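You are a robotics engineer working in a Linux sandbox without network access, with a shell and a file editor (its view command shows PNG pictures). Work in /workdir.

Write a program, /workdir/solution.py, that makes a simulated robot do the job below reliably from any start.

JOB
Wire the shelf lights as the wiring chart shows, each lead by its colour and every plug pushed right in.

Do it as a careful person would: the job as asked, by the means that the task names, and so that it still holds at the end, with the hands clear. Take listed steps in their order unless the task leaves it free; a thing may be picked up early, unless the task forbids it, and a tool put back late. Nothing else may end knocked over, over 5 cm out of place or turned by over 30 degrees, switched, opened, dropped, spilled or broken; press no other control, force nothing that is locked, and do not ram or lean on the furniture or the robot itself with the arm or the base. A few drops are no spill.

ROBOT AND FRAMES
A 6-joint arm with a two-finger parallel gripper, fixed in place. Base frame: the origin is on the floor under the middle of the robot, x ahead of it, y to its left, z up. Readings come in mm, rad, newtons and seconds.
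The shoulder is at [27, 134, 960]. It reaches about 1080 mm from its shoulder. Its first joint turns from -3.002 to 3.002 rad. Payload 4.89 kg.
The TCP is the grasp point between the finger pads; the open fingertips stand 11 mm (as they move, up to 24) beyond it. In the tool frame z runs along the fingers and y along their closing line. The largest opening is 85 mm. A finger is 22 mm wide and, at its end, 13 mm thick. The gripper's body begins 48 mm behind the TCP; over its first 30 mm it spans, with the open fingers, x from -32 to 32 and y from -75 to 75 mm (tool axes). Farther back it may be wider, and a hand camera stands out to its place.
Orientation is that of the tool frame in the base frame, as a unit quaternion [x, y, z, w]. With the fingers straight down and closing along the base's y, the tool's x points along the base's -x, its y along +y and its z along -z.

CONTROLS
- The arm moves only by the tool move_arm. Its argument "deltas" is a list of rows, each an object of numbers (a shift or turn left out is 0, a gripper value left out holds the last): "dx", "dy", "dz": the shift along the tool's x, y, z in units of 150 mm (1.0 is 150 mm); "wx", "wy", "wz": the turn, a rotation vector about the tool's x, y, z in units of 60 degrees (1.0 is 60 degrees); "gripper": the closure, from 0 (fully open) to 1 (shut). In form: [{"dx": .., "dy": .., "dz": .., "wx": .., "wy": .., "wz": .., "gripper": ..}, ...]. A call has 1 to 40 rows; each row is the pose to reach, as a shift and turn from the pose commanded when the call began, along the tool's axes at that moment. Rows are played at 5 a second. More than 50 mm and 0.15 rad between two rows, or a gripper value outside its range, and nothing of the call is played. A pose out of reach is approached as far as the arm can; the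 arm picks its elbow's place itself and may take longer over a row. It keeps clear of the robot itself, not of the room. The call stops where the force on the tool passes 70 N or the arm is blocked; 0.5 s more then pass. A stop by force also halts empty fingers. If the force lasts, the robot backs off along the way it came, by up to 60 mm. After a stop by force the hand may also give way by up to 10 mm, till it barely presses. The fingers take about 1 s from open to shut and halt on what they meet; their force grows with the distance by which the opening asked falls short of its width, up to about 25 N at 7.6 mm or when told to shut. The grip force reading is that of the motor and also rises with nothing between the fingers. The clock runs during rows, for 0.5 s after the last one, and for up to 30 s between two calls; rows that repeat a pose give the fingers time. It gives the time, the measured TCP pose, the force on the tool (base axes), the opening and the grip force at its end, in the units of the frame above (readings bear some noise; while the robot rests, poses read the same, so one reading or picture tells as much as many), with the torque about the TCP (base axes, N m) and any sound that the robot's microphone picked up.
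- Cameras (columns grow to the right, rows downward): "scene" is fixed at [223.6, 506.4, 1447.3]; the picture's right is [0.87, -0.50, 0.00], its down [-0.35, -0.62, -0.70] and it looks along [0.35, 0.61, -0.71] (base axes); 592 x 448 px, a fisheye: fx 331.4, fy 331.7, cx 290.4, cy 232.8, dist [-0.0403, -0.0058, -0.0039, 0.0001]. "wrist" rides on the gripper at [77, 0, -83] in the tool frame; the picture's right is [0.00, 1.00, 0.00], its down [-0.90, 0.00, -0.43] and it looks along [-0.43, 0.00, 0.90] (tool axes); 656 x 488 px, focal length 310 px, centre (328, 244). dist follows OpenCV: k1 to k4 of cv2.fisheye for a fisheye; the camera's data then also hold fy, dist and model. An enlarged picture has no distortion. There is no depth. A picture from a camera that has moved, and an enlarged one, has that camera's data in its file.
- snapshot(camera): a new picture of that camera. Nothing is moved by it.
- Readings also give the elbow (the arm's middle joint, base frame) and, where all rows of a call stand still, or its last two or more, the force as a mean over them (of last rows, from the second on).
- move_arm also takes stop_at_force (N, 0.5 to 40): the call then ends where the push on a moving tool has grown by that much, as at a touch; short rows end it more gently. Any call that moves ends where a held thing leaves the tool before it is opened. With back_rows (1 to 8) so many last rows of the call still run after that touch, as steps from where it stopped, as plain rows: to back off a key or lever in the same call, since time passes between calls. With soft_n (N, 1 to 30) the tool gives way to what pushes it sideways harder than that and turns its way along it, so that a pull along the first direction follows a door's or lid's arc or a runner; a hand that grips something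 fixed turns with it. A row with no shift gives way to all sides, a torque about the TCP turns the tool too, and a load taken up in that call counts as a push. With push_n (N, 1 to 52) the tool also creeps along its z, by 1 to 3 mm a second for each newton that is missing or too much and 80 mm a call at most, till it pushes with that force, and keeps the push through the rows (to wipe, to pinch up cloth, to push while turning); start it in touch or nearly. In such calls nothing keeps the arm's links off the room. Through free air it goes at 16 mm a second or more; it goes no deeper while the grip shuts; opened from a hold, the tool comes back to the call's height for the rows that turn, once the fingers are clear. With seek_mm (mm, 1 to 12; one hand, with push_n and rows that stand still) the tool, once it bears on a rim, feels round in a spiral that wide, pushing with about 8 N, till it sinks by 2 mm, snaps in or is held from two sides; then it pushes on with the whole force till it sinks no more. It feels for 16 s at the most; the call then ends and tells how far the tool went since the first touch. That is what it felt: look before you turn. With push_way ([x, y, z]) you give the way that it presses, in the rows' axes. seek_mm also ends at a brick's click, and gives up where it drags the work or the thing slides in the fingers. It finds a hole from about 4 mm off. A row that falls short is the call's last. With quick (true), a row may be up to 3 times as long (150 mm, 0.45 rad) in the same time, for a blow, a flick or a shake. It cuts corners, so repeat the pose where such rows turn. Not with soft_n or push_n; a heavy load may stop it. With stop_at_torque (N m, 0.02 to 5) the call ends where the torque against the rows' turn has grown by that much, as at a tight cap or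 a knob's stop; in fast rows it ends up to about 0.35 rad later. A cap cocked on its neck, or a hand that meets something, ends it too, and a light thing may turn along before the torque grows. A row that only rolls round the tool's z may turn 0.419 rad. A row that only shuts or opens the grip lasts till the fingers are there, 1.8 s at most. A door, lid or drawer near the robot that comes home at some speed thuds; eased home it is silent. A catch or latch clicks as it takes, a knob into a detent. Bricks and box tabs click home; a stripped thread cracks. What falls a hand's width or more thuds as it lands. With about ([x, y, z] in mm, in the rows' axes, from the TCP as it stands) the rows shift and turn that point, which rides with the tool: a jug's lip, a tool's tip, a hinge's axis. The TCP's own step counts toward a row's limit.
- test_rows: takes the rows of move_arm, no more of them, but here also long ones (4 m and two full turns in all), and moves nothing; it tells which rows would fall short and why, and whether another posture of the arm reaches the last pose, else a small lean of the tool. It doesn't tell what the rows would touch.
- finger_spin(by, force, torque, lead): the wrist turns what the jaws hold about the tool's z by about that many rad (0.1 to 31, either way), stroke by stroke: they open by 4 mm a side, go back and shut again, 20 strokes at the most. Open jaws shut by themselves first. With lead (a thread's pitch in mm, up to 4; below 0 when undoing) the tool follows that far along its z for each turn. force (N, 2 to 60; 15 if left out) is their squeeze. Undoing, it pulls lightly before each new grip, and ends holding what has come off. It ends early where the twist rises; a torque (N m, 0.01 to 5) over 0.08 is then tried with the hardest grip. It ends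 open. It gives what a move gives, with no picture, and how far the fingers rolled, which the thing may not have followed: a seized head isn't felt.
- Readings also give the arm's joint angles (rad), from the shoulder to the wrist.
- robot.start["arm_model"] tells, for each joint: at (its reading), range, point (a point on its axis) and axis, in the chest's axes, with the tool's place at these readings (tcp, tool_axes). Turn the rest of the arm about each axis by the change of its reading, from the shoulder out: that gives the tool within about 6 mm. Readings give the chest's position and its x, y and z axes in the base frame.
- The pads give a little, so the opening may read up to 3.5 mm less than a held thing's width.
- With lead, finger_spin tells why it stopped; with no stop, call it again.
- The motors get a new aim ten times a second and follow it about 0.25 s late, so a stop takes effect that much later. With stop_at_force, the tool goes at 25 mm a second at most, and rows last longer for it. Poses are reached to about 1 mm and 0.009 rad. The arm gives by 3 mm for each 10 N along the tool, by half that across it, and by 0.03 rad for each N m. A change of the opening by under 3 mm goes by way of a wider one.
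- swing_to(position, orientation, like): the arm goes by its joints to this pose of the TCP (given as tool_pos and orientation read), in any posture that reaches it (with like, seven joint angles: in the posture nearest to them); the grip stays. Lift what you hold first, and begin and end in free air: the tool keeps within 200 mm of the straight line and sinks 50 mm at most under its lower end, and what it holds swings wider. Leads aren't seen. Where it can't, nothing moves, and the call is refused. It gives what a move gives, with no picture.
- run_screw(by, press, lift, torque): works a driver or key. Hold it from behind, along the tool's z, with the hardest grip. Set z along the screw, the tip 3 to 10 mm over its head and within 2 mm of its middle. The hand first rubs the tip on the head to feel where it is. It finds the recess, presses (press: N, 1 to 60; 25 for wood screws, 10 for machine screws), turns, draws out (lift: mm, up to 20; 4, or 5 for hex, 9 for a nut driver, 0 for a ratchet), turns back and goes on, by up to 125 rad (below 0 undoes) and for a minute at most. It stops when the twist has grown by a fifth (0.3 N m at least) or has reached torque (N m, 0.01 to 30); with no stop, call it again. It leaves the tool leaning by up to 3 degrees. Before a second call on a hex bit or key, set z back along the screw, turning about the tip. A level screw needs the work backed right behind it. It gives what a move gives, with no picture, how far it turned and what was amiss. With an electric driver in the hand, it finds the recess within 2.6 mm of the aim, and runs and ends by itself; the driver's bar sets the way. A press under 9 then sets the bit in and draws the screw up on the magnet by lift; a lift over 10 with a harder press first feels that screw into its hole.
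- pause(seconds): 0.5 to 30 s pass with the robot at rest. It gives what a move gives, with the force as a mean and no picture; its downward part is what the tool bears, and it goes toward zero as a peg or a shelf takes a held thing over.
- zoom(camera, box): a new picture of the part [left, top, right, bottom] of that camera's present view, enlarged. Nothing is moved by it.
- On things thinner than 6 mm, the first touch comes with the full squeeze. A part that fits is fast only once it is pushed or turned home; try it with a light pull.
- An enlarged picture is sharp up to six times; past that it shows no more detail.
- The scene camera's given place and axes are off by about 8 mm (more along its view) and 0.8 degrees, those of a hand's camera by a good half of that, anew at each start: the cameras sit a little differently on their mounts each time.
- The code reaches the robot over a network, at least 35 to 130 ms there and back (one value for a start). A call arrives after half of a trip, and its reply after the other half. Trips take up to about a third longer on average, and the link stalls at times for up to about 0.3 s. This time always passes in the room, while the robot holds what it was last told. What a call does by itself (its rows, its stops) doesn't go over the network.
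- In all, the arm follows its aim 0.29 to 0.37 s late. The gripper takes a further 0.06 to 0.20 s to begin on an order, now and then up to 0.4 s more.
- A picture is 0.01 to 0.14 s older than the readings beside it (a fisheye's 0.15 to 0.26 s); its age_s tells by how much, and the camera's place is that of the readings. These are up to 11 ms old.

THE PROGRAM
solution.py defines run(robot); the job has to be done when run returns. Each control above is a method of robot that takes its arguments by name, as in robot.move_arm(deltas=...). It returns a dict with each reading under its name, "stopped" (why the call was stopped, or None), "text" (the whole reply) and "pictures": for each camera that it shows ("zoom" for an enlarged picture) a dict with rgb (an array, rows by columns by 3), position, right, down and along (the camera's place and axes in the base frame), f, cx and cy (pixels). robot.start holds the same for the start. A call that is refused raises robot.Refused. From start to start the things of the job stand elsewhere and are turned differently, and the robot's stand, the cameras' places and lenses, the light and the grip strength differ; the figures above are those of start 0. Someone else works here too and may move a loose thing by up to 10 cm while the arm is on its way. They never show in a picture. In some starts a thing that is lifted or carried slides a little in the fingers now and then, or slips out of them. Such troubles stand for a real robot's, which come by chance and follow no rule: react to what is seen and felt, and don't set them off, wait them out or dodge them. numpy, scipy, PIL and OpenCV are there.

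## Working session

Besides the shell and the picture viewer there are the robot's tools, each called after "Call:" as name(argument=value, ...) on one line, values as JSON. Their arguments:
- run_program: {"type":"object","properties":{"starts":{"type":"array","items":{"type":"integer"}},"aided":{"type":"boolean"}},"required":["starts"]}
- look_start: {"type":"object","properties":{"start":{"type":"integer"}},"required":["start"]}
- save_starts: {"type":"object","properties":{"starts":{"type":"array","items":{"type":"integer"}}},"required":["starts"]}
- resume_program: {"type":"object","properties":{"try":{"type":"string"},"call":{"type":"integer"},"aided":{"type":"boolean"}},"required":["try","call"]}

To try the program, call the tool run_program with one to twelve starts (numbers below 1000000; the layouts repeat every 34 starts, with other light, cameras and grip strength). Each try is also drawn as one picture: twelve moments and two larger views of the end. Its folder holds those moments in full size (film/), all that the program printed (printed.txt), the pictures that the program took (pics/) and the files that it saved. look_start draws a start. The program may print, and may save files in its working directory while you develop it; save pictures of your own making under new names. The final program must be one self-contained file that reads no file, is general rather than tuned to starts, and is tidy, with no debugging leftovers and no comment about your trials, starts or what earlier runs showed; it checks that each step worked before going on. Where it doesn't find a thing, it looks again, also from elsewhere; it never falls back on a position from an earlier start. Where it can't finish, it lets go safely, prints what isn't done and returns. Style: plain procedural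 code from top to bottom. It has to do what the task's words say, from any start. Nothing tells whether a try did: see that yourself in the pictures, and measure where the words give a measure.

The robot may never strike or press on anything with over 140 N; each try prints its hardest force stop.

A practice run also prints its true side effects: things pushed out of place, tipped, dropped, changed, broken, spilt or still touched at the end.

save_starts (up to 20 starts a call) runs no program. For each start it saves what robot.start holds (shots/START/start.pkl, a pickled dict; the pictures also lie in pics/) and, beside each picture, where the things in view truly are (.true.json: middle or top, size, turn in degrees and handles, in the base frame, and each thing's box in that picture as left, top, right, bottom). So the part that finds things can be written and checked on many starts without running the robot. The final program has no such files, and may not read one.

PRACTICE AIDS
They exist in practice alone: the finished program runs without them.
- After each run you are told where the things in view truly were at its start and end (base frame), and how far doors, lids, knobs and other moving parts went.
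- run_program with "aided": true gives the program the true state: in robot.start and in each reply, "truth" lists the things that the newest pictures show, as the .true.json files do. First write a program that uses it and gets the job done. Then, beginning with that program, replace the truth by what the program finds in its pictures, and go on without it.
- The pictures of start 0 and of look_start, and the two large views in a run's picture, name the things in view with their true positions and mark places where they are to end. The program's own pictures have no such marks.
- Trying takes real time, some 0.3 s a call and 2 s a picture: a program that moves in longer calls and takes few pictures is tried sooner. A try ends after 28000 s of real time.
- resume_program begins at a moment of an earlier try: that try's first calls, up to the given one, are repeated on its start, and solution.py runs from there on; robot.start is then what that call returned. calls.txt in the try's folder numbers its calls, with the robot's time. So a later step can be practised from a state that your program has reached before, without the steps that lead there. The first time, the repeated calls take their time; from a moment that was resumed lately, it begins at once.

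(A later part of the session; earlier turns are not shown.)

Call:
run_program(starts=[61,62,63,65,66,67,68,69,72,74,79,80])

```text
start 61: the program ran to its end; ended at 819 s after 339 calls; force stops 0; side effects: none; picture: runs/018_start61/film.png
truly, at the start (base frame, mm): red lead middle [428.0, 497.0, 743.0]; red plug middle [340.0, 592.0, 747.0], turned 5.0 degrees; red plug middle [500.0, 605.0, 747.0], turned 5.0 degrees; black lead middle [795.0, 442.0, 743.0]; black plug middle [690.0, 501.0, 747.0], turned 27.0 degrees; black plug middle [808.0, 561.0, 747.0], turned 27.0 degrees; blue lead middle [140.0, 483.0, 743.0]; blue plug middle [57.0, 555.0, 747.0], turned 19.0 degrees; blue plug middle [161.0, 592.0, 747.0], turned 19.0 degrees; yellow lead middle [340.0, 427.0, 744.0]; yellow plug middle [283.0, 508.0, 747.0], turned 12.0 degrees; yellow plug middle [361.0, 525.0, 748.0], turned 12.0 degrees; green lead middle [450.0, 398.0, 741.0]; green plug middle [460.0, 496.0, 748.0], turned -30.0 degrees; green plug middle [529.0, 456.0, 747.0], turned -30.0 degrees
truly, at the end (base frame, mm): red lead middle [252.0, 546.0, 764.0]; red plug middle [378.0, 633.0, 784.0], turned 0.0 degrees; red plug middle [135.0, 633.0, 784.0], turned -180.0 degrees; black lead middle [307.0, 547.0, 771.0]; black plug middle [416.0, 635.0, 784.0], turned 180.0 degrees; black plug middle [203.0, 635.0, 784.0], turned -180.0 degrees; blue lead middle [369.0, 545.0, 766.0]; blue plug middle [290.0, 632.0, 784.0], turned 0.0 degrees; blue plug middle [454.0, 632.0, 784.0], turned 0.0 degrees; yellow lead middle [523.0, 546.0, 763.0]; yellow plug middle [492.0, 633.0, 784.0], turned 0.0 degrees; yellow plug middle [557.0, 633.0, 784.0], turned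 0.0 degrees; green lead middle [684.0, 546.0, 762.0]; green plug middle [653.0, 633.0, 784.0], turned 0.0 degrees; green plug middle [717.0, 633.0, 784.0], turned 0.0 degrees; wiring chart middle [425.0, 889.0, 953.0], turned -1.0 degrees
All five leads are wired as the chart shows, and every plug is right in.
13 [] 3 ['black']

start 62: the program ran to its end; ended at 702 s after 308 calls; force stops 0; side effects: none; picture: runs/018_start62/film.png
truly, at the start (base frame, mm): red lead middle [668.0, 198.0, 743.0]; red plug middle [602.0, 310.0, 747.0], turned -8.0 degrees; red plug middle [761.0, 288.0, 747.0], turned -8.0 degrees; black lead middle [857.0, -5.0, 743.0]; black plug middle [880.0, 113.0, 747.0], turned -45.0 degrees; black plug middle [974.0, 21.0, 747.0], turned -45.0 degrees; blue lead middle [395.0, 477.0, 743.0]; blue plug middle [416.0, 585.0, 747.0], turned -41.0 degrees; blue plug middle [499.0, 513.0, 747.0], turned -41.0 degrees; yellow lead middle [512.0, 386.0, 743.0]; yellow plug middle [564.0, 471.0, 747.0], turned -55.0 degrees; yellow plug middle [610.0, 405.0, 747.0], turned -55.0 degrees; green lead middle [710.0, 119.0, 745.0]; green plug middle [780.0, 190.0, 747.0], turned -70.0 degrees; green plug middle [808.0, 115.0, 747.0], turned -67.0 degrees
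truly, at the end (base frame, mm): red lead middle [568.0, 420.0, 758.0]; red plug middle [543.0, 564.0, 784.0], turned -45.0 degrees; red plug middle [715.0, 392.0, 784.0], turned -45.0 degrees; black lead middle [607.0, 382.0, 760.0]; black plug middle [592.0, 518.0, 784.0], turned -45.0 degrees; black plug middle [743.0, 367.0, 784.0], turned -45.0 degrees; blue lead middle [648.0, 336.0, 761.0]; blue plug middle [652.0, 454.0, 784.0], turned -45.0 degrees; blue plug middle [768.0, 339.0, 784.0], turned -45.0 degrees; yellow lead middle [756.0, 228.0, 763.0]; yellow plug middle [795.0, 312.0, 784.0], turned -45.0 degrees; yellow plug middle [841.0, 266.0, 784.0], turned -45.0 degrees; green lead middle [871.0, 113.0, 763.0]; green plug middle [909.0, 198.0, 784.0], turned -45.0 degrees; green plug middle [954.0, 153.0, 784.0], turned -45.0 degrees; wiring chart middle [945.0, 535.0, 953.0], turned -45.0 degrees
All five leads are wired as the chart shows, and every plug is right in.
10 [] 0 []

start 63: the program ran to its end; ended at 747 s after 323 calls; force stops 0; side effects: none; picture: runs/018_start63/film.png
truly, at the start (base frame, mm): red lead middle [380.0, 486.0, 743.0]; red plug middle [281.0, 570.0, 748.0], turned 12.0 degrees; red plug middle [438.0, 603.0, 747.0], turned 12.0 degrees; black lead middle [716.0, 520.0, 743.0]; black plug middle [635.0, 609.0, 747.0], turned 9.0 degrees; black plug middle [765.0, 630.0, 747.0], turned 9.0 degrees; blue lead middle [108.0, 498.0, 743.0]; blue plug middle [103.0, 608.0, 747.0], turned -28.0 degrees; blue plug middle [201.0, 556.0, 747.0], turned -28.0 degrees; yellow lead middle [272.0, 558.0, 743.0]; yellow plug middle [246.0, 654.0, 747.0], turned -9.0 degrees; yellow plug middle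 [325.0, 642.0, 747.0], turned -9.0 degrees; green lead middle [546.0, 510.0, 743.0]; green plug middle [489.0, 590.0, 747.0], turned 11.0 degrees; green plug middle [568.0, 606.0, 747.0], turned 11.0 degrees
truly, at the end (base frame, mm): red lead middle [207.0, 597.0, 762.0]; red plug middle [328.0, 683.0, 784.0], turned 0.0 degrees; black lead middle [261.0, 598.0, 762.0]; black plug middle [153.0, 685.0, 784.0], turned 0.0 degrees; black plug middle [366.0, 685.0, 784.0], turned 0.0 degrees; blue lead middle [323.0, 597.0, 760.0]; blue plug middle [240.0, 682.0, 784.0], turned 0.0 degrees; blue plug middle [404.0, 682.0, 784.0], turned 0.0 degrees; yellow lead middle [472.0, 596.0, 763.0]; yellow plug middle [442.0, 683.0, 784.0], turned 0.0 degrees; yellow plug middle [507.0, 683.0, 784.0], turned 0.0 degrees; green lead middle [636.0, 596.0, 762.0]; green plug middle [603.0, 683.0, 784.0], turned 0.0 degrees; green plug middle [667.0, 683.0, 784.0], turned 0.0 degrees; wiring chart middle [390.0, 947.0, 953.0], turned 0.0 degrees
All five leads are wired as the chart shows, and every plug is right in.
11 [] 0 []

start 65: the program ran to its end; ended at 699 s after 306 calls; force stops 0; side effects: none; picture: runs/018_start65/film.png
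truly, at the start (base frame, mm): red lead middle [392.0, 511.0, 743.0]; red plug middle [332.0, 635.0, 747.0], turned -17.0 degrees; red plug middle [485.0, 589.0, 747.0], turned -17.0 degrees; black lead middle [721.0, 416.0, 733.0]; black plug middle [655.0, 516.0, 747.0], turned 0.0 degrees; black plug middle [787.0, 515.0, 747.0], turned 0.0 degrees; blue lead middle [162.0, 490.0, 743.0]; blue plug middle [67.0, 545.0, 747.0], turned 30.0 degrees; blue plug middle [162.0, 600.0, 747.0], turned 30.0 degrees; yellow lead middle [281.0, 471.0, 743.0]; yellow plug middle [227.0, 555.0, 747.0], turned 9.0 degrees; yellow plug middle [306.0, 567.0, 747.0], turned 9.0 degrees; green lead middle [621.0, 546.0, 743.0]; green plug middle [582.0, 619.0, 747.0], turned 21.0 degrees; green plug middle [657.0, 647.0, 747.0], turned 21.0 degrees; bottle cap middle [-138.0, 590.0, 910.0], turned -105.0 degrees
truly, at the end (base frame, mm): red lead middle [251.0, 597.0, 758.0]; red plug middle [135.0, 683.0, 784.0], turned 148.0 degrees; black lead middle [309.0, 599.0, 761.0]; black plug middle [203.0, 685.0, 784.0], turned 0.0 degrees; blue lead middle [365.0, 596.0, 761.0]; blue plug middle [290.0, 682.0, 784.0], turned 0.0 degrees; blue plug middle [454.0, 682.0, 784.0], turned 0.0 degrees; yellow lead middle [525.0, 596.0, 763.0]; yellow plug middle [492.0, 683.0, 784.0], turned 0.0 degrees; yellow plug middle [557.0, 683.0, 784.0], turned 0.0 degrees; green lead middle [659.0, 604.0, 763.0]; green plug middle [653.0, 683.0, 784.0], turned 0.0 degrees; green plug middle [717.0, 683.0, 784.0], turned 0.0 degrees; wiring chart middle [430.0, 939.0, 953.0], turned 0.0 degrees
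All five leads are wired as the chart shows, and every plug is right in.
10 [] 0 []

start 66: the program ran to its end; ended at 668 s after 304 calls; force stops 0; side effects: none; picture: runs/018_start66/film.png
truly, at the start (base frame, mm): red lead middle [390.0, 598.0, 743.0]; red plug middle [279.0, 664.0, 747.0], turned 21.0 degrees; red plug middle [427.0, 722.0, 747.0], turned 21.0 degrees; black lead middle [715.0, 636.0, 743.0]; black plug middle [624.0, 714.0, 747.0], turned 16.0 degrees; black plug middle [751.0, 751.0, 747.0], turned 16.0 degrees; blue lead middle [-20.0, 610.0, 743.0]; blue plug middle [-10.0, 720.0, 747.0], turned -35.0 degrees; blue plug middle [80.0, 657.0, 747.0], turned -35.0 degrees; yellow lead middle [197.0, 615.0, 743.0]; yellow plug middle [146.0, 700.0, 747.0], turned 7.0 degrees; yellow plug middle [226.0, 710.0, 747.0], turned 7.0 degrees; green lead middle [554.0, 609.0, 743.0]; green plug middle [480.0, 674.0, 747.0], turned 25.0 degrees; green plug middle [552.0, 708.0, 747.0], turned 25.0 degrees; bottle cap middle [-188.0, 690.0, 910.0], turned -105.0 degrees
truly, at the end (base frame, mm): red lead middle [206.0, 698.0, 758.0]; red plug middle [85.0, 783.0, 784.0], turned 0.0 degrees; red plug middle [328.0, 783.0, 784.0], turned 0.0 degrees; black lead middle [258.0, 698.0, 764.0]; black plug middle [153.0, 785.0, 784.0], turned 0.0 degrees; black plug middle [366.0, 785.0, 784.0], turned 0.0 degrees; blue lead middle [323.0, 696.0, 761.0]; blue plug middle [240.0, 782.0, 784.0], turned 0.0 degrees; blue plug middle [404.0, 782.0, 784.0], turned 0.0 degrees; yellow lead middle [475.0, 696.0, 763.0]; yellow plug middle [442.0, 783.0, 784.0], turned 0.0 degrees; yellow plug middle [507.0, 783.0, 784.0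], turned 0.0 degrees; green lead middle [637.0, 696.0, 762.0]; green plug middle [603.0, 783.0, 784.0], turned 0.0 degrees; green plug middle [667.0, 783.0, 784.0], turned 0.0 degrees; wiring chart middle [390.0, 1047.0, 953.0], turned 0.0 degrees
All five leads are wired as the chart shows, and every plug is right in.
10 [] 0 []

start 67: the program ran to its end; ended at 864 s after 370 calls; force stops 0; side effects: none; picture: runs/018_start67/film.png
truly, at the start (base frame, mm): red lead middle [532.0, 515.0, 743.0]; red plug middle [407.0, 550.0, 747.0], turned 37.0 degrees; red plug middle [536.0, 645.0, 747.0], turned 37.0 degrees; black lead middle [716.0, 490.0, 743.0]; black plug middle [621.0, 564.0, 747.0], turned 19.0 degrees; black plug middle [746.0, 606.0, 747.0], turned 19.0 degrees; blue lead middle [110.0, 517.0, 743.0]; blue plug middle [109.0, 627.0, 747.0], turned -29.0 degrees; blue plug middle [205.0, 573.0, 747.0], turned -29.0 degrees; yellow lead middle [323.0, 477.0, 743.0]; yellow plug middle [337.0, 576.0, 747.0], turned 16.0 degrees; green lead middle [655.0, 561.0, 746.0]; green plug middle [622.0, 650.0, 747.0], turned -1.0 degrees; green plug middle [702.0, 649.0, 747.0], turned -1.0 degrees
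truly, at the end (base frame, mm): red lead middle [314.0, 597.0, 762.0]; black lead middle [358.0, 600.0, 759.0]; blue lead middle [421.0, 596.0, 761.0]; blue plug middle [504.0, 682.0, 784.0], turned 0.0 degrees; yellow lead middle [578.0, 596.0, 762.0]; yellow plug middle [542.0, 683.0, 784.0], turned 0.0 degrees; yellow plug middle [607.0, 683.0, 784.0], turned 0.0 degrees; green lead middle [727.0, 599.0, 762.0]; green plug middle [703.0, 683.0, 784.0], turned 0.0 degrees; green plug middle [767.0, 683.0, 784.0], turned 0.0 degrees; wiring chart middle [503.0, 940.0, 953.0], turned 1.0 degrees
All five leads are wired as the chart shows, and every plug is right in.
14 [] 3 ['yellow']

start 68: the program ran to its end; ended at 728 s after 305 calls; force stops 0; side effects: none; picture: runs/018_start68/film.png
truly, at the start (base frame, mm): red lead middle [224.0, 592.0, 743.0]; red plug middle [150.0, 699.0, 747.0], turned -3.0 degrees; red plug middle [310.0, 690.0, 747.0], turned -3.0 degrees; black lead middle [500.0, 495.0, 740.0]; black plug middle [479.0, 614.0, 748.0], turned -23.0 degrees; black plug middle [600.0, 561.0, 747.0], turned -23.0 degrees; blue lead middle [-26.0, 542.0, 743.0]; blue plug middle [-84.0, 636.0, 747.0], turned 2.0 degrees; blue plug middle [26.0, 640.0, 747.0], turned 2.0 degrees; yellow lead middle [95.0, 540.0, 743.0]; yellow plug middle [105.0, 639.0, 747.0], turned -29.0 degrees; yellow plug middle [175.0, 600.0, 747.0], turned -29.0 degrees; green lead middle [481.0, 590.0, 743.0]; green plug middle [434.0, 677.0, 747.0], turned 5.0 degrees; green plug middle [514.0, 683.0, 747.0], turned 5.0 degrees
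truly, at the end (base frame, mm): red lead middle [156.0, 648.0, 758.0]; red plug middle [35.0, 733.0, 784.0], turned 0.0 degrees; red plug middle [278.0, 733.0, 784.0], turned 0.0 degrees; black lead middle [211.0, 647.0, 765.0]; black plug middle [103.0, 735.0, 784.0], turned 0.0 degrees; black plug middle [316.0, 735.0, 784.0], turned 0.0 degrees; blue lead middle [273.0, 646.0, 761.0]; blue plug middle [190.0, 732.0, 784.0], turned 0.0 degrees; blue plug middle [354.0, 732.0, 784.0], turned 0.0 degrees; yellow lead middle [423.0, 646.0, 763.0]; yellow plug middle [392.0, 733.0, 784.0], turned 0.0 degrees; yellow plug middle [457.0, 733.0, 784.0], turned 0.0 degrees; green lead middle [586.0, 646.0, 762.0]; green plug middle [553.0, 733.0, 784.0], turned 0.0 degrees; green plug middle [617.0, 733.0, 784.0], turned 0.0 degrees; wiring chart middle [335.0, 990.0, 953.0], turned 2.0 degrees
All five leads are wired as the chart shows, and every plug is right in.
10 [] 0 []

start 69: the program ran to its end; ended at 844 s after 355 calls; force stops 0; side effects: none; picture: runs/018_start69/film.png
truly, at the start (base frame, mm): red lead middle [352.0, 492.0, 746.0]; red plug middle [377.0, 524.0, 748.0], turned -82.0 degrees; red plug middle [447.0, 598.0, 747.0], turned -19.0 degrees; black lead middle [761.0, 530.0, 743.0]; black plug middle [670.0, 609.0, 747.0], turned 16.0 degrees; black plug middle [797.0, 645.0, 747.0], turned 16.0 degrees; blue lead middle [2.0, 522.0, 743.0]; blue plug middle [-3.0, 632.0, 747.0], turned -27.0 degrees; blue plug middle [94.0, 582.0, 747.0], turned -27.0 degrees; yellow lead middle [233.0, 459.0, 744.0]; yellow plug middle [154.0, 527.0, 747.0], turned 32.0 degrees; yellow plug middle [205.0, 533.0, 748.0],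 turned 53.0 degrees; green lead middle [439.0, 551.0, 743.0]; green plug middle [428.0, 649.0, 747.0], turned -17.0 degrees; green plug middle [505.0, 625.0, 747.0], turned -17.0 degrees
truly, at the end (base frame, mm): red lead middle [212.0, 598.0, 762.0]; red plug middle [85.0, 683.0, 784.0], turned -180.0 degrees; red plug middle [328.0, 683.0, 784.0], turned 0.0 degrees; black lead middle [256.0, 598.0, 761.0]; black plug middle [153.0, 685.0, 784.0], turned 0.0 degrees; black plug middle [366.0, 685.0, 784.0], turned 0.0 degrees; blue lead middle [323.0, 596.0, 761.0]; blue plug middle [240.0, 682.0, 784.0], turned 0.0 degrees; blue plug middle [404.0, 682.0, 784.0], turned 0.0 degrees; yellow lead middle [474.0, 596.0, 763.0]; yellow plug middle [442.0, 683.0, 784.0], turned 0.0 degrees; yellow plug middle [507.0, 683.0, 784.0], turned 0.0 degrees; green lead middle [634.0, 596.0, 762.0]; green plug middle [603.0, 683.0, 784.0], turned 0.0 degrees; green plug middle [667.0, 683.0, 784.0], turned 0.0 degrees; wiring chart middle [390.0, 947.0, 953.0], turned 0.0 degrees
All five leads are wired as the chart shows, and every plug is right in.
13 [] 2 []

start 72: the program ran to its end; ended at 731 s after 321 calls; force stops 0; side effects: none; picture: runs/018_start72/film.png
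truly, at the start (base frame, mm): red lead middle [352.0, 576.0, 743.0]; red plug middle [291.0, 691.0, 747.0], turned -10.0 degrees; red plug middle [449.0, 663.0, 747.0], turned -10.0 degrees; black lead middle [699.0, 471.0, 735.0]; black plug middle [617.0, 557.0, 748.0], turned 10.0 degrees; blue lead middle [90.0, 549.0, 743.0]; blue plug middle [97.0, 659.0, 747.0], turned -34.0 degrees; blue plug middle [189.0, 598.0, 747.0], turned -34.0 degrees; yellow lead middle [299.0, 515.0, 744.0]; yellow plug middle [263.0, 607.0, 747.0], turned -2.0 degrees; yellow plug middle [343.0, 605.0, 748.0], turned -3.0 degrees; green lead middle [425.0, 479.0, 739.0]; green plug middle [404.0, 576.0, 747.0], turned -12.0 degrees; green plug middle [483.0, 559.0, 747.0], turned -12.0 degrees; pomelo tea bottle middle [-188.0, 640.0, 827.0], turned -105.0 degrees; energy row ticket middle [-165.0, 558.0, 769.0], turned 0.0 degrees
truly, at the end (base frame, mm): blue lead middle [323.0, 646.0, 760.0]; blue plug middle [404.0, 732.0, 784.0], turned 0.0 degrees; yellow lead middle [475.0, 646.0, 763.0]; yellow plug middle [442.0, 733.0, 784.0], turned 0.0 degrees; yellow plug middle [507.0, 733.0, 784.0], turned 0.0 degrees; green lead middle [636.0, 646.0, 762.0]; green plug middle [603.0, 733.0, 784.0], turned 0.0 degrees; green plug middle [667.0, 733.0, 784.0], turned 0.0 degrees; wiring chart middle [390.0, 997.0, 953.0], turned 0.0 degrees
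All five leads are wired as the chart shows, and every plug is right in.
11 [] 0 []

start 74: the program ran to its end; ended at 785 s after 342 calls; force stops 0; side effects: none; picture: runs/018_start74/film.png
truly, at the start (base frame, mm): red lead middle [490.0, 509.0, 743.0]; red plug middle [394.0, 596.0, 747.0], turned 10.0 degrees; red plug middle [551.0, 623.0, 747.0], turned 10.0 degrees; black lead middle [719.0, 462.0, 743.0]; black plug middle [632.0, 545.0, 747.0], turned 13.0 degrees; black plug middle [760.0, 576.0, 747.0], turned 13.0 degrees; blue lead middle [235.0, 429.0, 739.0]; blue plug middle [179.0, 523.0, 747.0], turned 0.0 degrees; blue plug middle [289.0, 524.0, 747.0], turned 1.0 degrees; yellow lead middle [271.0, 533.0, 743.0]; yellow plug middle [249.0, 629.0, 747.0], turned -11.0 degrees; yellow plug middle [327.0, 614.0, 747.0], turned -11.0 degrees; green lead middle [637.0, 543.0, 743.0]; green plug middle [592.0, 631.0, 747.0], turned 3.0 degrees; green plug middle [672.0, 635.0, 747.0], turned 3.0 degrees
truly, at the end (base frame, mm): red lead middle [306.0, 598.0, 758.0]; red plug middle [428.0, 683.0, 784.0], turned 0.0 degrees; black lead middle [361.0, 598.0, 764.0]; black plug middle [466.0, 685.0, 784.0], turned 0.0 degrees; blue lead middle [421.0, 596.0, 762.0]; blue plug middle [340.0, 682.0, 784.0], turned 0.0 degrees; blue plug middle [504.0, 682.0, 784.0], turned 0.0 degrees; yellow lead middle [574.0, 596.0, 763.0]; yellow plug middle [542.0, 683.0, 784.0], turned 0.0 degrees; yellow plug middle [607.0, 683.0, 784.0], turned 0.0 degrees; green lead middle [736.0, 596.0, 762.0]; green plug middle [703.0, 683.0, 784.0], turned 0.0 degrees; green plug middle [767.0, 683.0, 784.0], turned 0.0 degrees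; wiring chart middle [490.0, 947.0, 953.0], turned 0.0 degrees
All five leads are wired as the chart shows, and every plug is right in.
12 [] 1 []

start 79: the program ran to its end; ended at 826 s after 338 calls; force stops 0; side effects: none; picture: runs/018_start79/film.png
truly, at the start (base frame, mm): red lead middle [649.0, 250.0, 743.0]; red plug middle [648.0, 380.0, 747.0], turned -38.0 degrees; red plug middle [775.0, 282.0, 747.0], turned -38.0 degrees; black lead middle [878.0, -25.0, 743.0]; black plug middle [898.0, 94.0, 747.0], turned -42.0 degrees; black plug middle [995.0, 5.0, 747.0], turned -42.0 degrees; blue lead middle [384.0, 515.0, 743.0]; blue plug middle [435.0, 613.0, 747.0], turned -58.0 degrees; blue plug middle [494.0, 520.0, 747.0], turned -58.0 degrees; yellow lead middle [489.0, 340.0, 743.0]; yellow plug middle [496.0, 439.0, 747.0], turned -28.0 degrees; yellow plug middle [567.0, 402.0, 747.0], turned -28.0 degrees; green lead middle [752.0, 104.0, 743.0]; green plug middle [765.0, 202.0, 747.0], turned -31.0 degrees; green plug middle [833.0, 160.0, 747.0], turned -31.0 degrees
truly, at the end (base frame, mm): red lead middle [570.0, 415.0, 762.0]; red plug middle [543.0, 564.0, 784.0], turned -45.0 degrees; red plug middle [715.0, 392.0, 784.0], turned -45.0 degrees; black lead middle [608.0, 381.0, 759.0]; black plug middle [592.0, 518.0, 784.0], turned -45.0 degrees; black plug middle [743.0, 367.0, 784.0], turned -45.0 degrees; blue lead middle [650.0, 335.0, 760.0]; blue plug middle [652.0, 454.0, 784.0], turned -45.0 degrees; blue plug middle [768.0, 338.0, 784.0], turned -45.0 degrees; yellow lead middle [756.0, 228.0, 763.0]; yellow plug middle [795.0, 312.0, 784.0], turned -45.0 degrees; yellow plug middle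 [841.0, 266.0, 784.0], turned -45.0 degrees; green lead middle [871.0, 113.0, 762.0]; green plug middle [909.0, 198.0, 784.0], turned -45.0 degrees; green plug middle [954.0, 152.0, 784.0], turned -45.0 degrees; wiring chart middle [942.0, 528.0, 953.0], turned -44.0 degrees
All five leads are wired as the chart shows, and every plug is right in.
12 [] 1 ['red']

start 80: the program ran to its end; ended at 737 s after 306 calls; force stops 0; side effects: none; picture: runs/018_start80/film.png
truly, at the start (base frame, mm): red lead middle [683.0, 167.0, 743.0]; red plug middle [702.0, 296.0, 747.0], turned -46.0 degrees; red plug middle [812.0, 180.0, 747.0], turned -46.0 degrees; black lead middle [818.0, -71.0, 743.0]; black plug middle [823.0, 49.0, 747.0], turned -36.0 degrees; black plug middle [930.0, -28.0, 747.0], turned -36.0 degrees; blue lead middle [325.0, 537.0, 743.0]; blue plug middle [408.0, 609.0, 747.0], turned -79.0 degrees; blue plug middle [429.0, 501.0, 747.0], turned -79.0 degrees; yellow lead middle [437.0, 384.0, 743.0]; yellow plug middle [519.0, 440.0, 747.0], turned -79.0 degrees; yellow plug middle [534.0, 361.0, 747.0], turned -79.0 degrees; green lead middle [697.0, 150.0, 746.0]; green plug middle [705.0, 249.0, 747.0], turned -29.0 degrees; green plug middle [776.0, 210.0, 747.0], turned -29.0 degrees; wiring chart middle [910.0, 500.0, 953.0], turned -45.0 degrees
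truly, at the end (base frame, mm): red lead middle [533.0, 383.0, 758.0]; red plug middle [507.0, 529.0, 784.0], turned -45.0 degrees; red plug middle [679.0, 357.0, 784.0], turned -45.0 degrees; black lead middle [571.0, 344.0, 765.0]; black plug middle [557.0, 483.0, 784.0], turned -45.0 degrees; black plug middle [708.0, 332.0, 784.0], turned -45.0 degrees; blue lead middle [614.0, 299.0, 761.0]; blue plug middle [617.0, 419.0, 784.0], turned -45.0 degrees; blue plug middle [733.0, 303.0, 784.0], turned -45.0 degrees; yellow lead middle [722.0, 192.0, 763.0]; yellow plug middle [760.0, 276.0, 784.0], turned -45.0 degrees; yellow plug middle [806.0, 230.0, 784.0], turned -45.0 degrees; green lead middle [834.0, 80.0, 763.0]; green plug middle [874.0, 162.0, 784.0], turned -45.0 degrees; green plug middle [919.0, 117.0, 784.0], turned -45.0 degrees; wiring chart middle [910.0, 500.0, 953.0], turned -45.0 degrees
All five leads are wired as the chart shows, and every plug is right in.
10 [] 0 []
```

```bash
cd /workdir && ls && cat build.sh && wc -l src/*.py && cat src/p1_head.py src/dbg.py src/p2_motion.py
```

```text
ba0.pkl
ba0.py
base.py
build.sh
ed.py
geo.py
hs.py
lay.pkl
lay.py
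lg.sh
m1.py
m2.py
m3.py
m4.py
m5.py
m6.py
mk3.py
mm.py
mont.py
off.py
pics
runs
shots
solution.py
src
src_014
src_017
start0
t.py
tails.py
v
cat src/p1_head.py src/dbg.py src/p[2-9]*.py src/$1 > solution.py
   45 src/dbg.py
   80 src/p1_head.py
  116 src/p2_motion.py
   99 src/p3_pictures.py
  148 src/p4_rail.py
  154 src/p5_plugs.py
  120 src/p6_survey.py
  180 src/p7_hand.py
  186 src/p8_plugging.py
  140 src/p8b_plan.py
   12 src/p9_state.py
   12 src/t1.py
   28 src/t2.py
   23 src/t3.py
 1343 total
"""Wire the shelf lights: find the rail of devices, then plug in each lead by its colour.

Lengths are in mm and angles in degrees. Once the rail is found, all places are in its
frame: u runs along the sockets from the sign's, v into the devices' fronts, h up from
the table. A hand pose is (u, v, h, heading, tilt): heading 0 faces the devices, and
with a positive tilt the fingers point ahead.
"""
from itertools import permutations
from types import SimpleNamespace

import cv2
import numpy as np
from scipy import ndimage
from scipy.optimize import least_squares
from scipy.spatial.transform import Rotation

# The sockets from left to right: place along the rail, half width and half height.
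SOCKETS = {
    "sign IN": (0.0, 3.2, 3.2),
    "sensor OUT": (67.5, 2.2, 2.2),
    "price display DATA": (155.0, 6.7, 3.0),
    "driver SIGN": (243.0, 3.2, 3.2),
    "driver SENSOR": (281.0, 2.2, 2.2),
    "driver PRICE": (319.0, 6.7, 3.0),
    "driver LIGHTS": (357.0, 3.2, 3.2),
    "bar A IN": (422.0, 3.2, 3.2),
    "bar A OUT": (518.0, 3.2, 3.2),
    "bar B IN": (582.0, 3.2, 3.2),
    "bar B OUT": (678.0, 3.2, 3.2),
}
# The wiring chart: each lead's left and right socket.
CHART = {
    "red": ("sign IN", "driver SIGN"),
    "black": ("sensor OUT", "driver SENSOR"),
    "blue": ("price display DATA", "driver PRICE"),
    "yellow": ("driver LIGHTS", "bar A IN"),
    "green": ("bar A OUT", "bar B IN"),
}
COLOUR_OF = {socket: colour for colour, sockets in CHART.items() for socket in sockets}
# Each lead: its plugs' width and pin, its length, and how far out it hangs once plugged in.
LEADS = {
    "green": SimpleNamespace(width=15.0, pin=10.0, length=330.0, loop=150.0),
    "yellow": SimpleNamespace(width=15.0, pin=10.0, length=330.0, loop=150.0),
    "red": SimpleNamespace(width=15.0, pin=10.0, length=410.0, loop=130.0),
    "blue": SimpleNamespace(width=18.0, pin=9.0, length=360.0, loop=140.0),
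    "black": SimpleNamespace(width=15.0, pin=14.0, length=380.0, loop=130.0),
}
# A plug is a rounded box with the pin in front and a sleeve for the cable behind.
BODY, THICK, ROUNDING = 30.0, 15.0, 3.0
SLEEVE = ((-15.0, 4.5), (-25.0, 3.0))    # (place along the plug, radius)
LYING_H = 8.3
CABLE = 3.5              # the opening with a cable in the fingers

TABLE_Z = 740.0          # a work table's height, refined from the sockets
SOCKET_H = 45.0
RAIL_ENDS = (-95.0, 710.0)
RAIL_TOP = 88.0

# Hues as log(red / green) and log(blue / green), counted from the table's wood.
HUES = {
    "wood": (0.0, 0.0),
    "grey": (-0.22, 0.32),
    "red": (0.68, 0.23),
    "yellow": (-0.07, -0.84),
    "green": (-0.84, -0.04),
    "blue": (-0.64, 0.85),
}

UP = np.array([0.0, 0.0, 1.0])
CAMERA_PLACE = np.array([77.0, 0.0, -83.0])
CAMERA_LEAN = 25.5
FINGERTIP = 24.0         # beyond the TCP, with the fingers nearly shut
ARM_SPAN = 806.0         # upper arm and forearm, a little short of straight
ROUNDS = 36              # of looking and acting, before the job is given up


class Trouble(Exception):
    """A step did not work out."""


import pickle, time
np.set_printoptions(precision=2, suppress=True, linewidth=200)
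LOG = open("log.txt", "w") if __name__ != "offline" else None
def log(*a):
    t = " ".join(("%.2f" % x) if isinstance(x, (float, np.floating)) else str(x) for x in a)
    if LOG: LOG.write(t + "\n"); LOG.flush()
    else: print(t)

FITS = []
def log_fit(views, matches, plug, colour):
    ims = []
    for view, points, normals, edges, scale in matches:
        im = view.rgb[..., ::-1].copy()
        P, _, _ = silhouette(view, colour, plug, 0.5)
        for q in project(view, plug.centre + P @ plug.axes.T):
            cv2.circle(im, tuple(np.int32(np.round(np.clip(q, -999, 9999)))), 1, (255, 255, 255), -1)
        for q in edges:
            cv2.circle(im, tuple(np.int32(np.round(q))), 2, (255, 0, 255), -1)
        ims.append(cv2.rotate(im, cv2.ROTATE_180))
    FITS.append(ims)
    if LOG: cv2.imwrite("fit%03d.jpg" % len(FITS), ims[-1])
def desc(p):
    a = p.axes
    return "c=%s hd=%.1f pitch=%.1f roll=%.1f seen=%.2f err=%.2f sc=%.2f" % (p.centre, heading_of(a[:, 1]), np.degrees(np.arcsin(a[2, 1])), np.degrees(np.arcsin(a[2, 0])), getattr(p, "seen", -1), getattr(p, "error", -1), getattr(p, "score", -1))

MAPS = []
def log_map(s, views):
    us, vs = np.arange(-220.0, 860.0, 1.5), np.arange(40.0, -340.0, -1.5)
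    G = grid(us, vs, 5.0)
    near = np.argmin([np.abs(G[..., 0] - v.middle) for v in views], axis=0)
    ims = [sample(v.rgb[..., ::-1].copy(), project(v, G)) for v in views]
    im = np.take_along_axis(np.array(ims), near[None, ..., None], 0)[0]
    im = np.clip(im * 1.4, 0, 255).astype(np.uint8)
    for c, ps in s.loose.items():
        for p in ps:
            a, b = p.centre, p.centre + 35 * p.axes[:, 1]
            f = lambda q: (int((q[0] + 220) / 1.5), int((40 - q[1]) / 1.5))
            cv2.line(im, f(a), f(b), (255, 255, 255), 1)
    MAPS.append(im)
    if LOG: cv2.imwrite("map%02d.jpg" % len(MAPS), im)
    log("SURVEY", len(MAPS), "fits so far", len(FITS))

def log_end(*a):
    print(*a)

# ---------------------------------------------------------------- moving the arm

def turn(vector):
    return Rotation.from_rotvec(vector).as_matrix()


def ahead(heading):
    a = np.radians(heading)
    return np.array([-np.sin(a), np.cos(a), 0.0])


def heading_of(vector):
    return np.degrees(np.arctan2(-vector[0], vector[1]))


def wrap(angle):
    return (angle + 180.0) % 360.0 - 180.0


def hand_axes(heading, tilt):
    t = np.radians(tilt)
    z = ahead(heading) * np.sin(t) - UP * np.cos(t)
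    x = -ahead(heading) * np.cos(t) - UP * np.sin(t)
    return np.column_stack([x, np.cross(z, x), z])


def in_base(s, pose):
    return s.origin + s.axes @ pose[:3], s.axes @ hand_axes(pose[3], pose[4])


def take_reading(s, reply):
    """Keep the measured hand (s.tcp, s.hand), the force and the opening."""
    s.reply = reply
    s.tcp = s.axes.T @ (np.array(reply["tool_pos"]) - s.origin)
    s.hand = s.axes.T @ Rotation.from_quat(reply["orientation"]).as_matrix()
    s.force = s.axes.T @ np.array(reply.get("mean force", reply["ft_force"]))
    s.width = reply["width"]


def measured_pose(s, near_heading):
    heading = heading_of(np.cross(s.hand[:, 1], UP))
    heading = near_heading + wrap(heading - near_heading)
    tilt = np.degrees(np.arctan2(s.hand[:, 2] @ ahead(heading), -s.hand[2, 2]))
    return np.r_[s.tcp, heading, tilt]


def set_frame(s, origin, yaw):
    """Work from now on in the frame with this origin and turn (both in the base frame)."""
    heading = s.pose[3] + s.yaw - yaw
    s.origin, s.yaw, s.axes = np.array(origin, float), yaw, turn(UP * np.radians(yaw))
    take_reading(s, s.reply)
    s.pose = measured_pose(s, heading)


def closure(width):
    return float(np.clip((91.0 - width) / 93.0 if width < 60 else 0.0, 0.0, 1.0))


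def move(s, *poses, opening=None, step=45.0, rest=1, **options):
    """Go through the poses in straight lines. Returns False if the arm was stopped."""
    path, last = [], s.pose
    for pose in np.array(poses, float):
        change = pose - last
        count = max(1.0, np.linalg.norm(change[:3]) / step, np.linalg.norm(change[3:]) / 7.5)
        path += list(np.linspace(last, pose, int(np.ceil(count)) + 1)[1:])
        last = pose
    path += [last] * rest
    for part in np.array_split(np.array(path), -(-len(path) // 22)):
        place, axes = s.aim
        rows = []
        for pose in part:
            to_place, to_axes = in_base(s, pose)
            shift = axes.T @ (to_place - place) / 150.0
            spin = Rotation.from_matrix(axes.T @ to_axes).as_rotvec() / np.radians(60)
            rows.append(dict(zip(("dx", "dy", "dz", "wx", "wy", "wz"), map(float, [*shift, *spin]))))
            if opening is not None:
                rows[-1]["gripper"] = 1.0 if opening == 0 else closure(opening)
        try:
            take_reading(s, s.robot.move_arm(deltas=rows, **options))
        except s.robot.Refused as refusal:
            s.halt = str(refusal)
            return False
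        now_place, now_axes = s.origin + s.axes @ s.tcp, s.axes @ s.hand
        s.halt = s.reply["stopped"] or s.reply.get("out of reach, approached as far as the arm can")
        if s.halt:
            s.aim, s.pose = (now_place, now_axes), measured_pose(s, part[len(part) // 2, 3])
            return False
        # Rows count from the commanded pose, which is never told. In free air the
        # readings scatter round it, so their running mean keeps track of it.
        trust = 0.3 if rest and np.linalg.norm(s.force) < 2.5 else 0.0
        miss = Rotation.from_matrix(to_axes.T @ now_axes).as_rotvec()
        s.aim = (to_place + trust * (now_place - to_place), to_axes @ turn(trust * miss))
        s.pose = part[-1]
    return True


def go(s, *poses, **options):
    if not move(s, *poses, **options):
        raise Trouble("the arm was stopped: " + str(s.halt))


def reach_left(s, pose):
    """How many mm the arm has to spare at this pose; below 0 if it can't get there."""
    place, axes = in_base(s, np.asarray(pose, float))
    wrist = place - 242.0 * axes[:, 2] - s.shoulder
    swing = np.arctan2(wrist[1], wrist[0]) - np.arcsin(min(1.0, 134.0 / np.hypot(*wrist[:2])))
    side = np.array([-np.sin(swing), np.cos(swing), 0.0])
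    outward = np.cross(axes[:, 2], side)
    outward /= np.linalg.norm(outward)
    roll = np.degrees(np.arctan2(outward @ axes[:, 1], -outward @ axes[:, 0]))
    guess = np.degrees(swing) - (pose[3] + s.yaw + 90.0)
    roll = guess + wrap(roll - guess)
    stretch = np.linalg.norm(wrist - 134.0 * side - 100.0 * outward)
    return min(ARM_SPAN - stretch, stretch - 200.0, 5.0 * (168.0 - abs(roll)))
```

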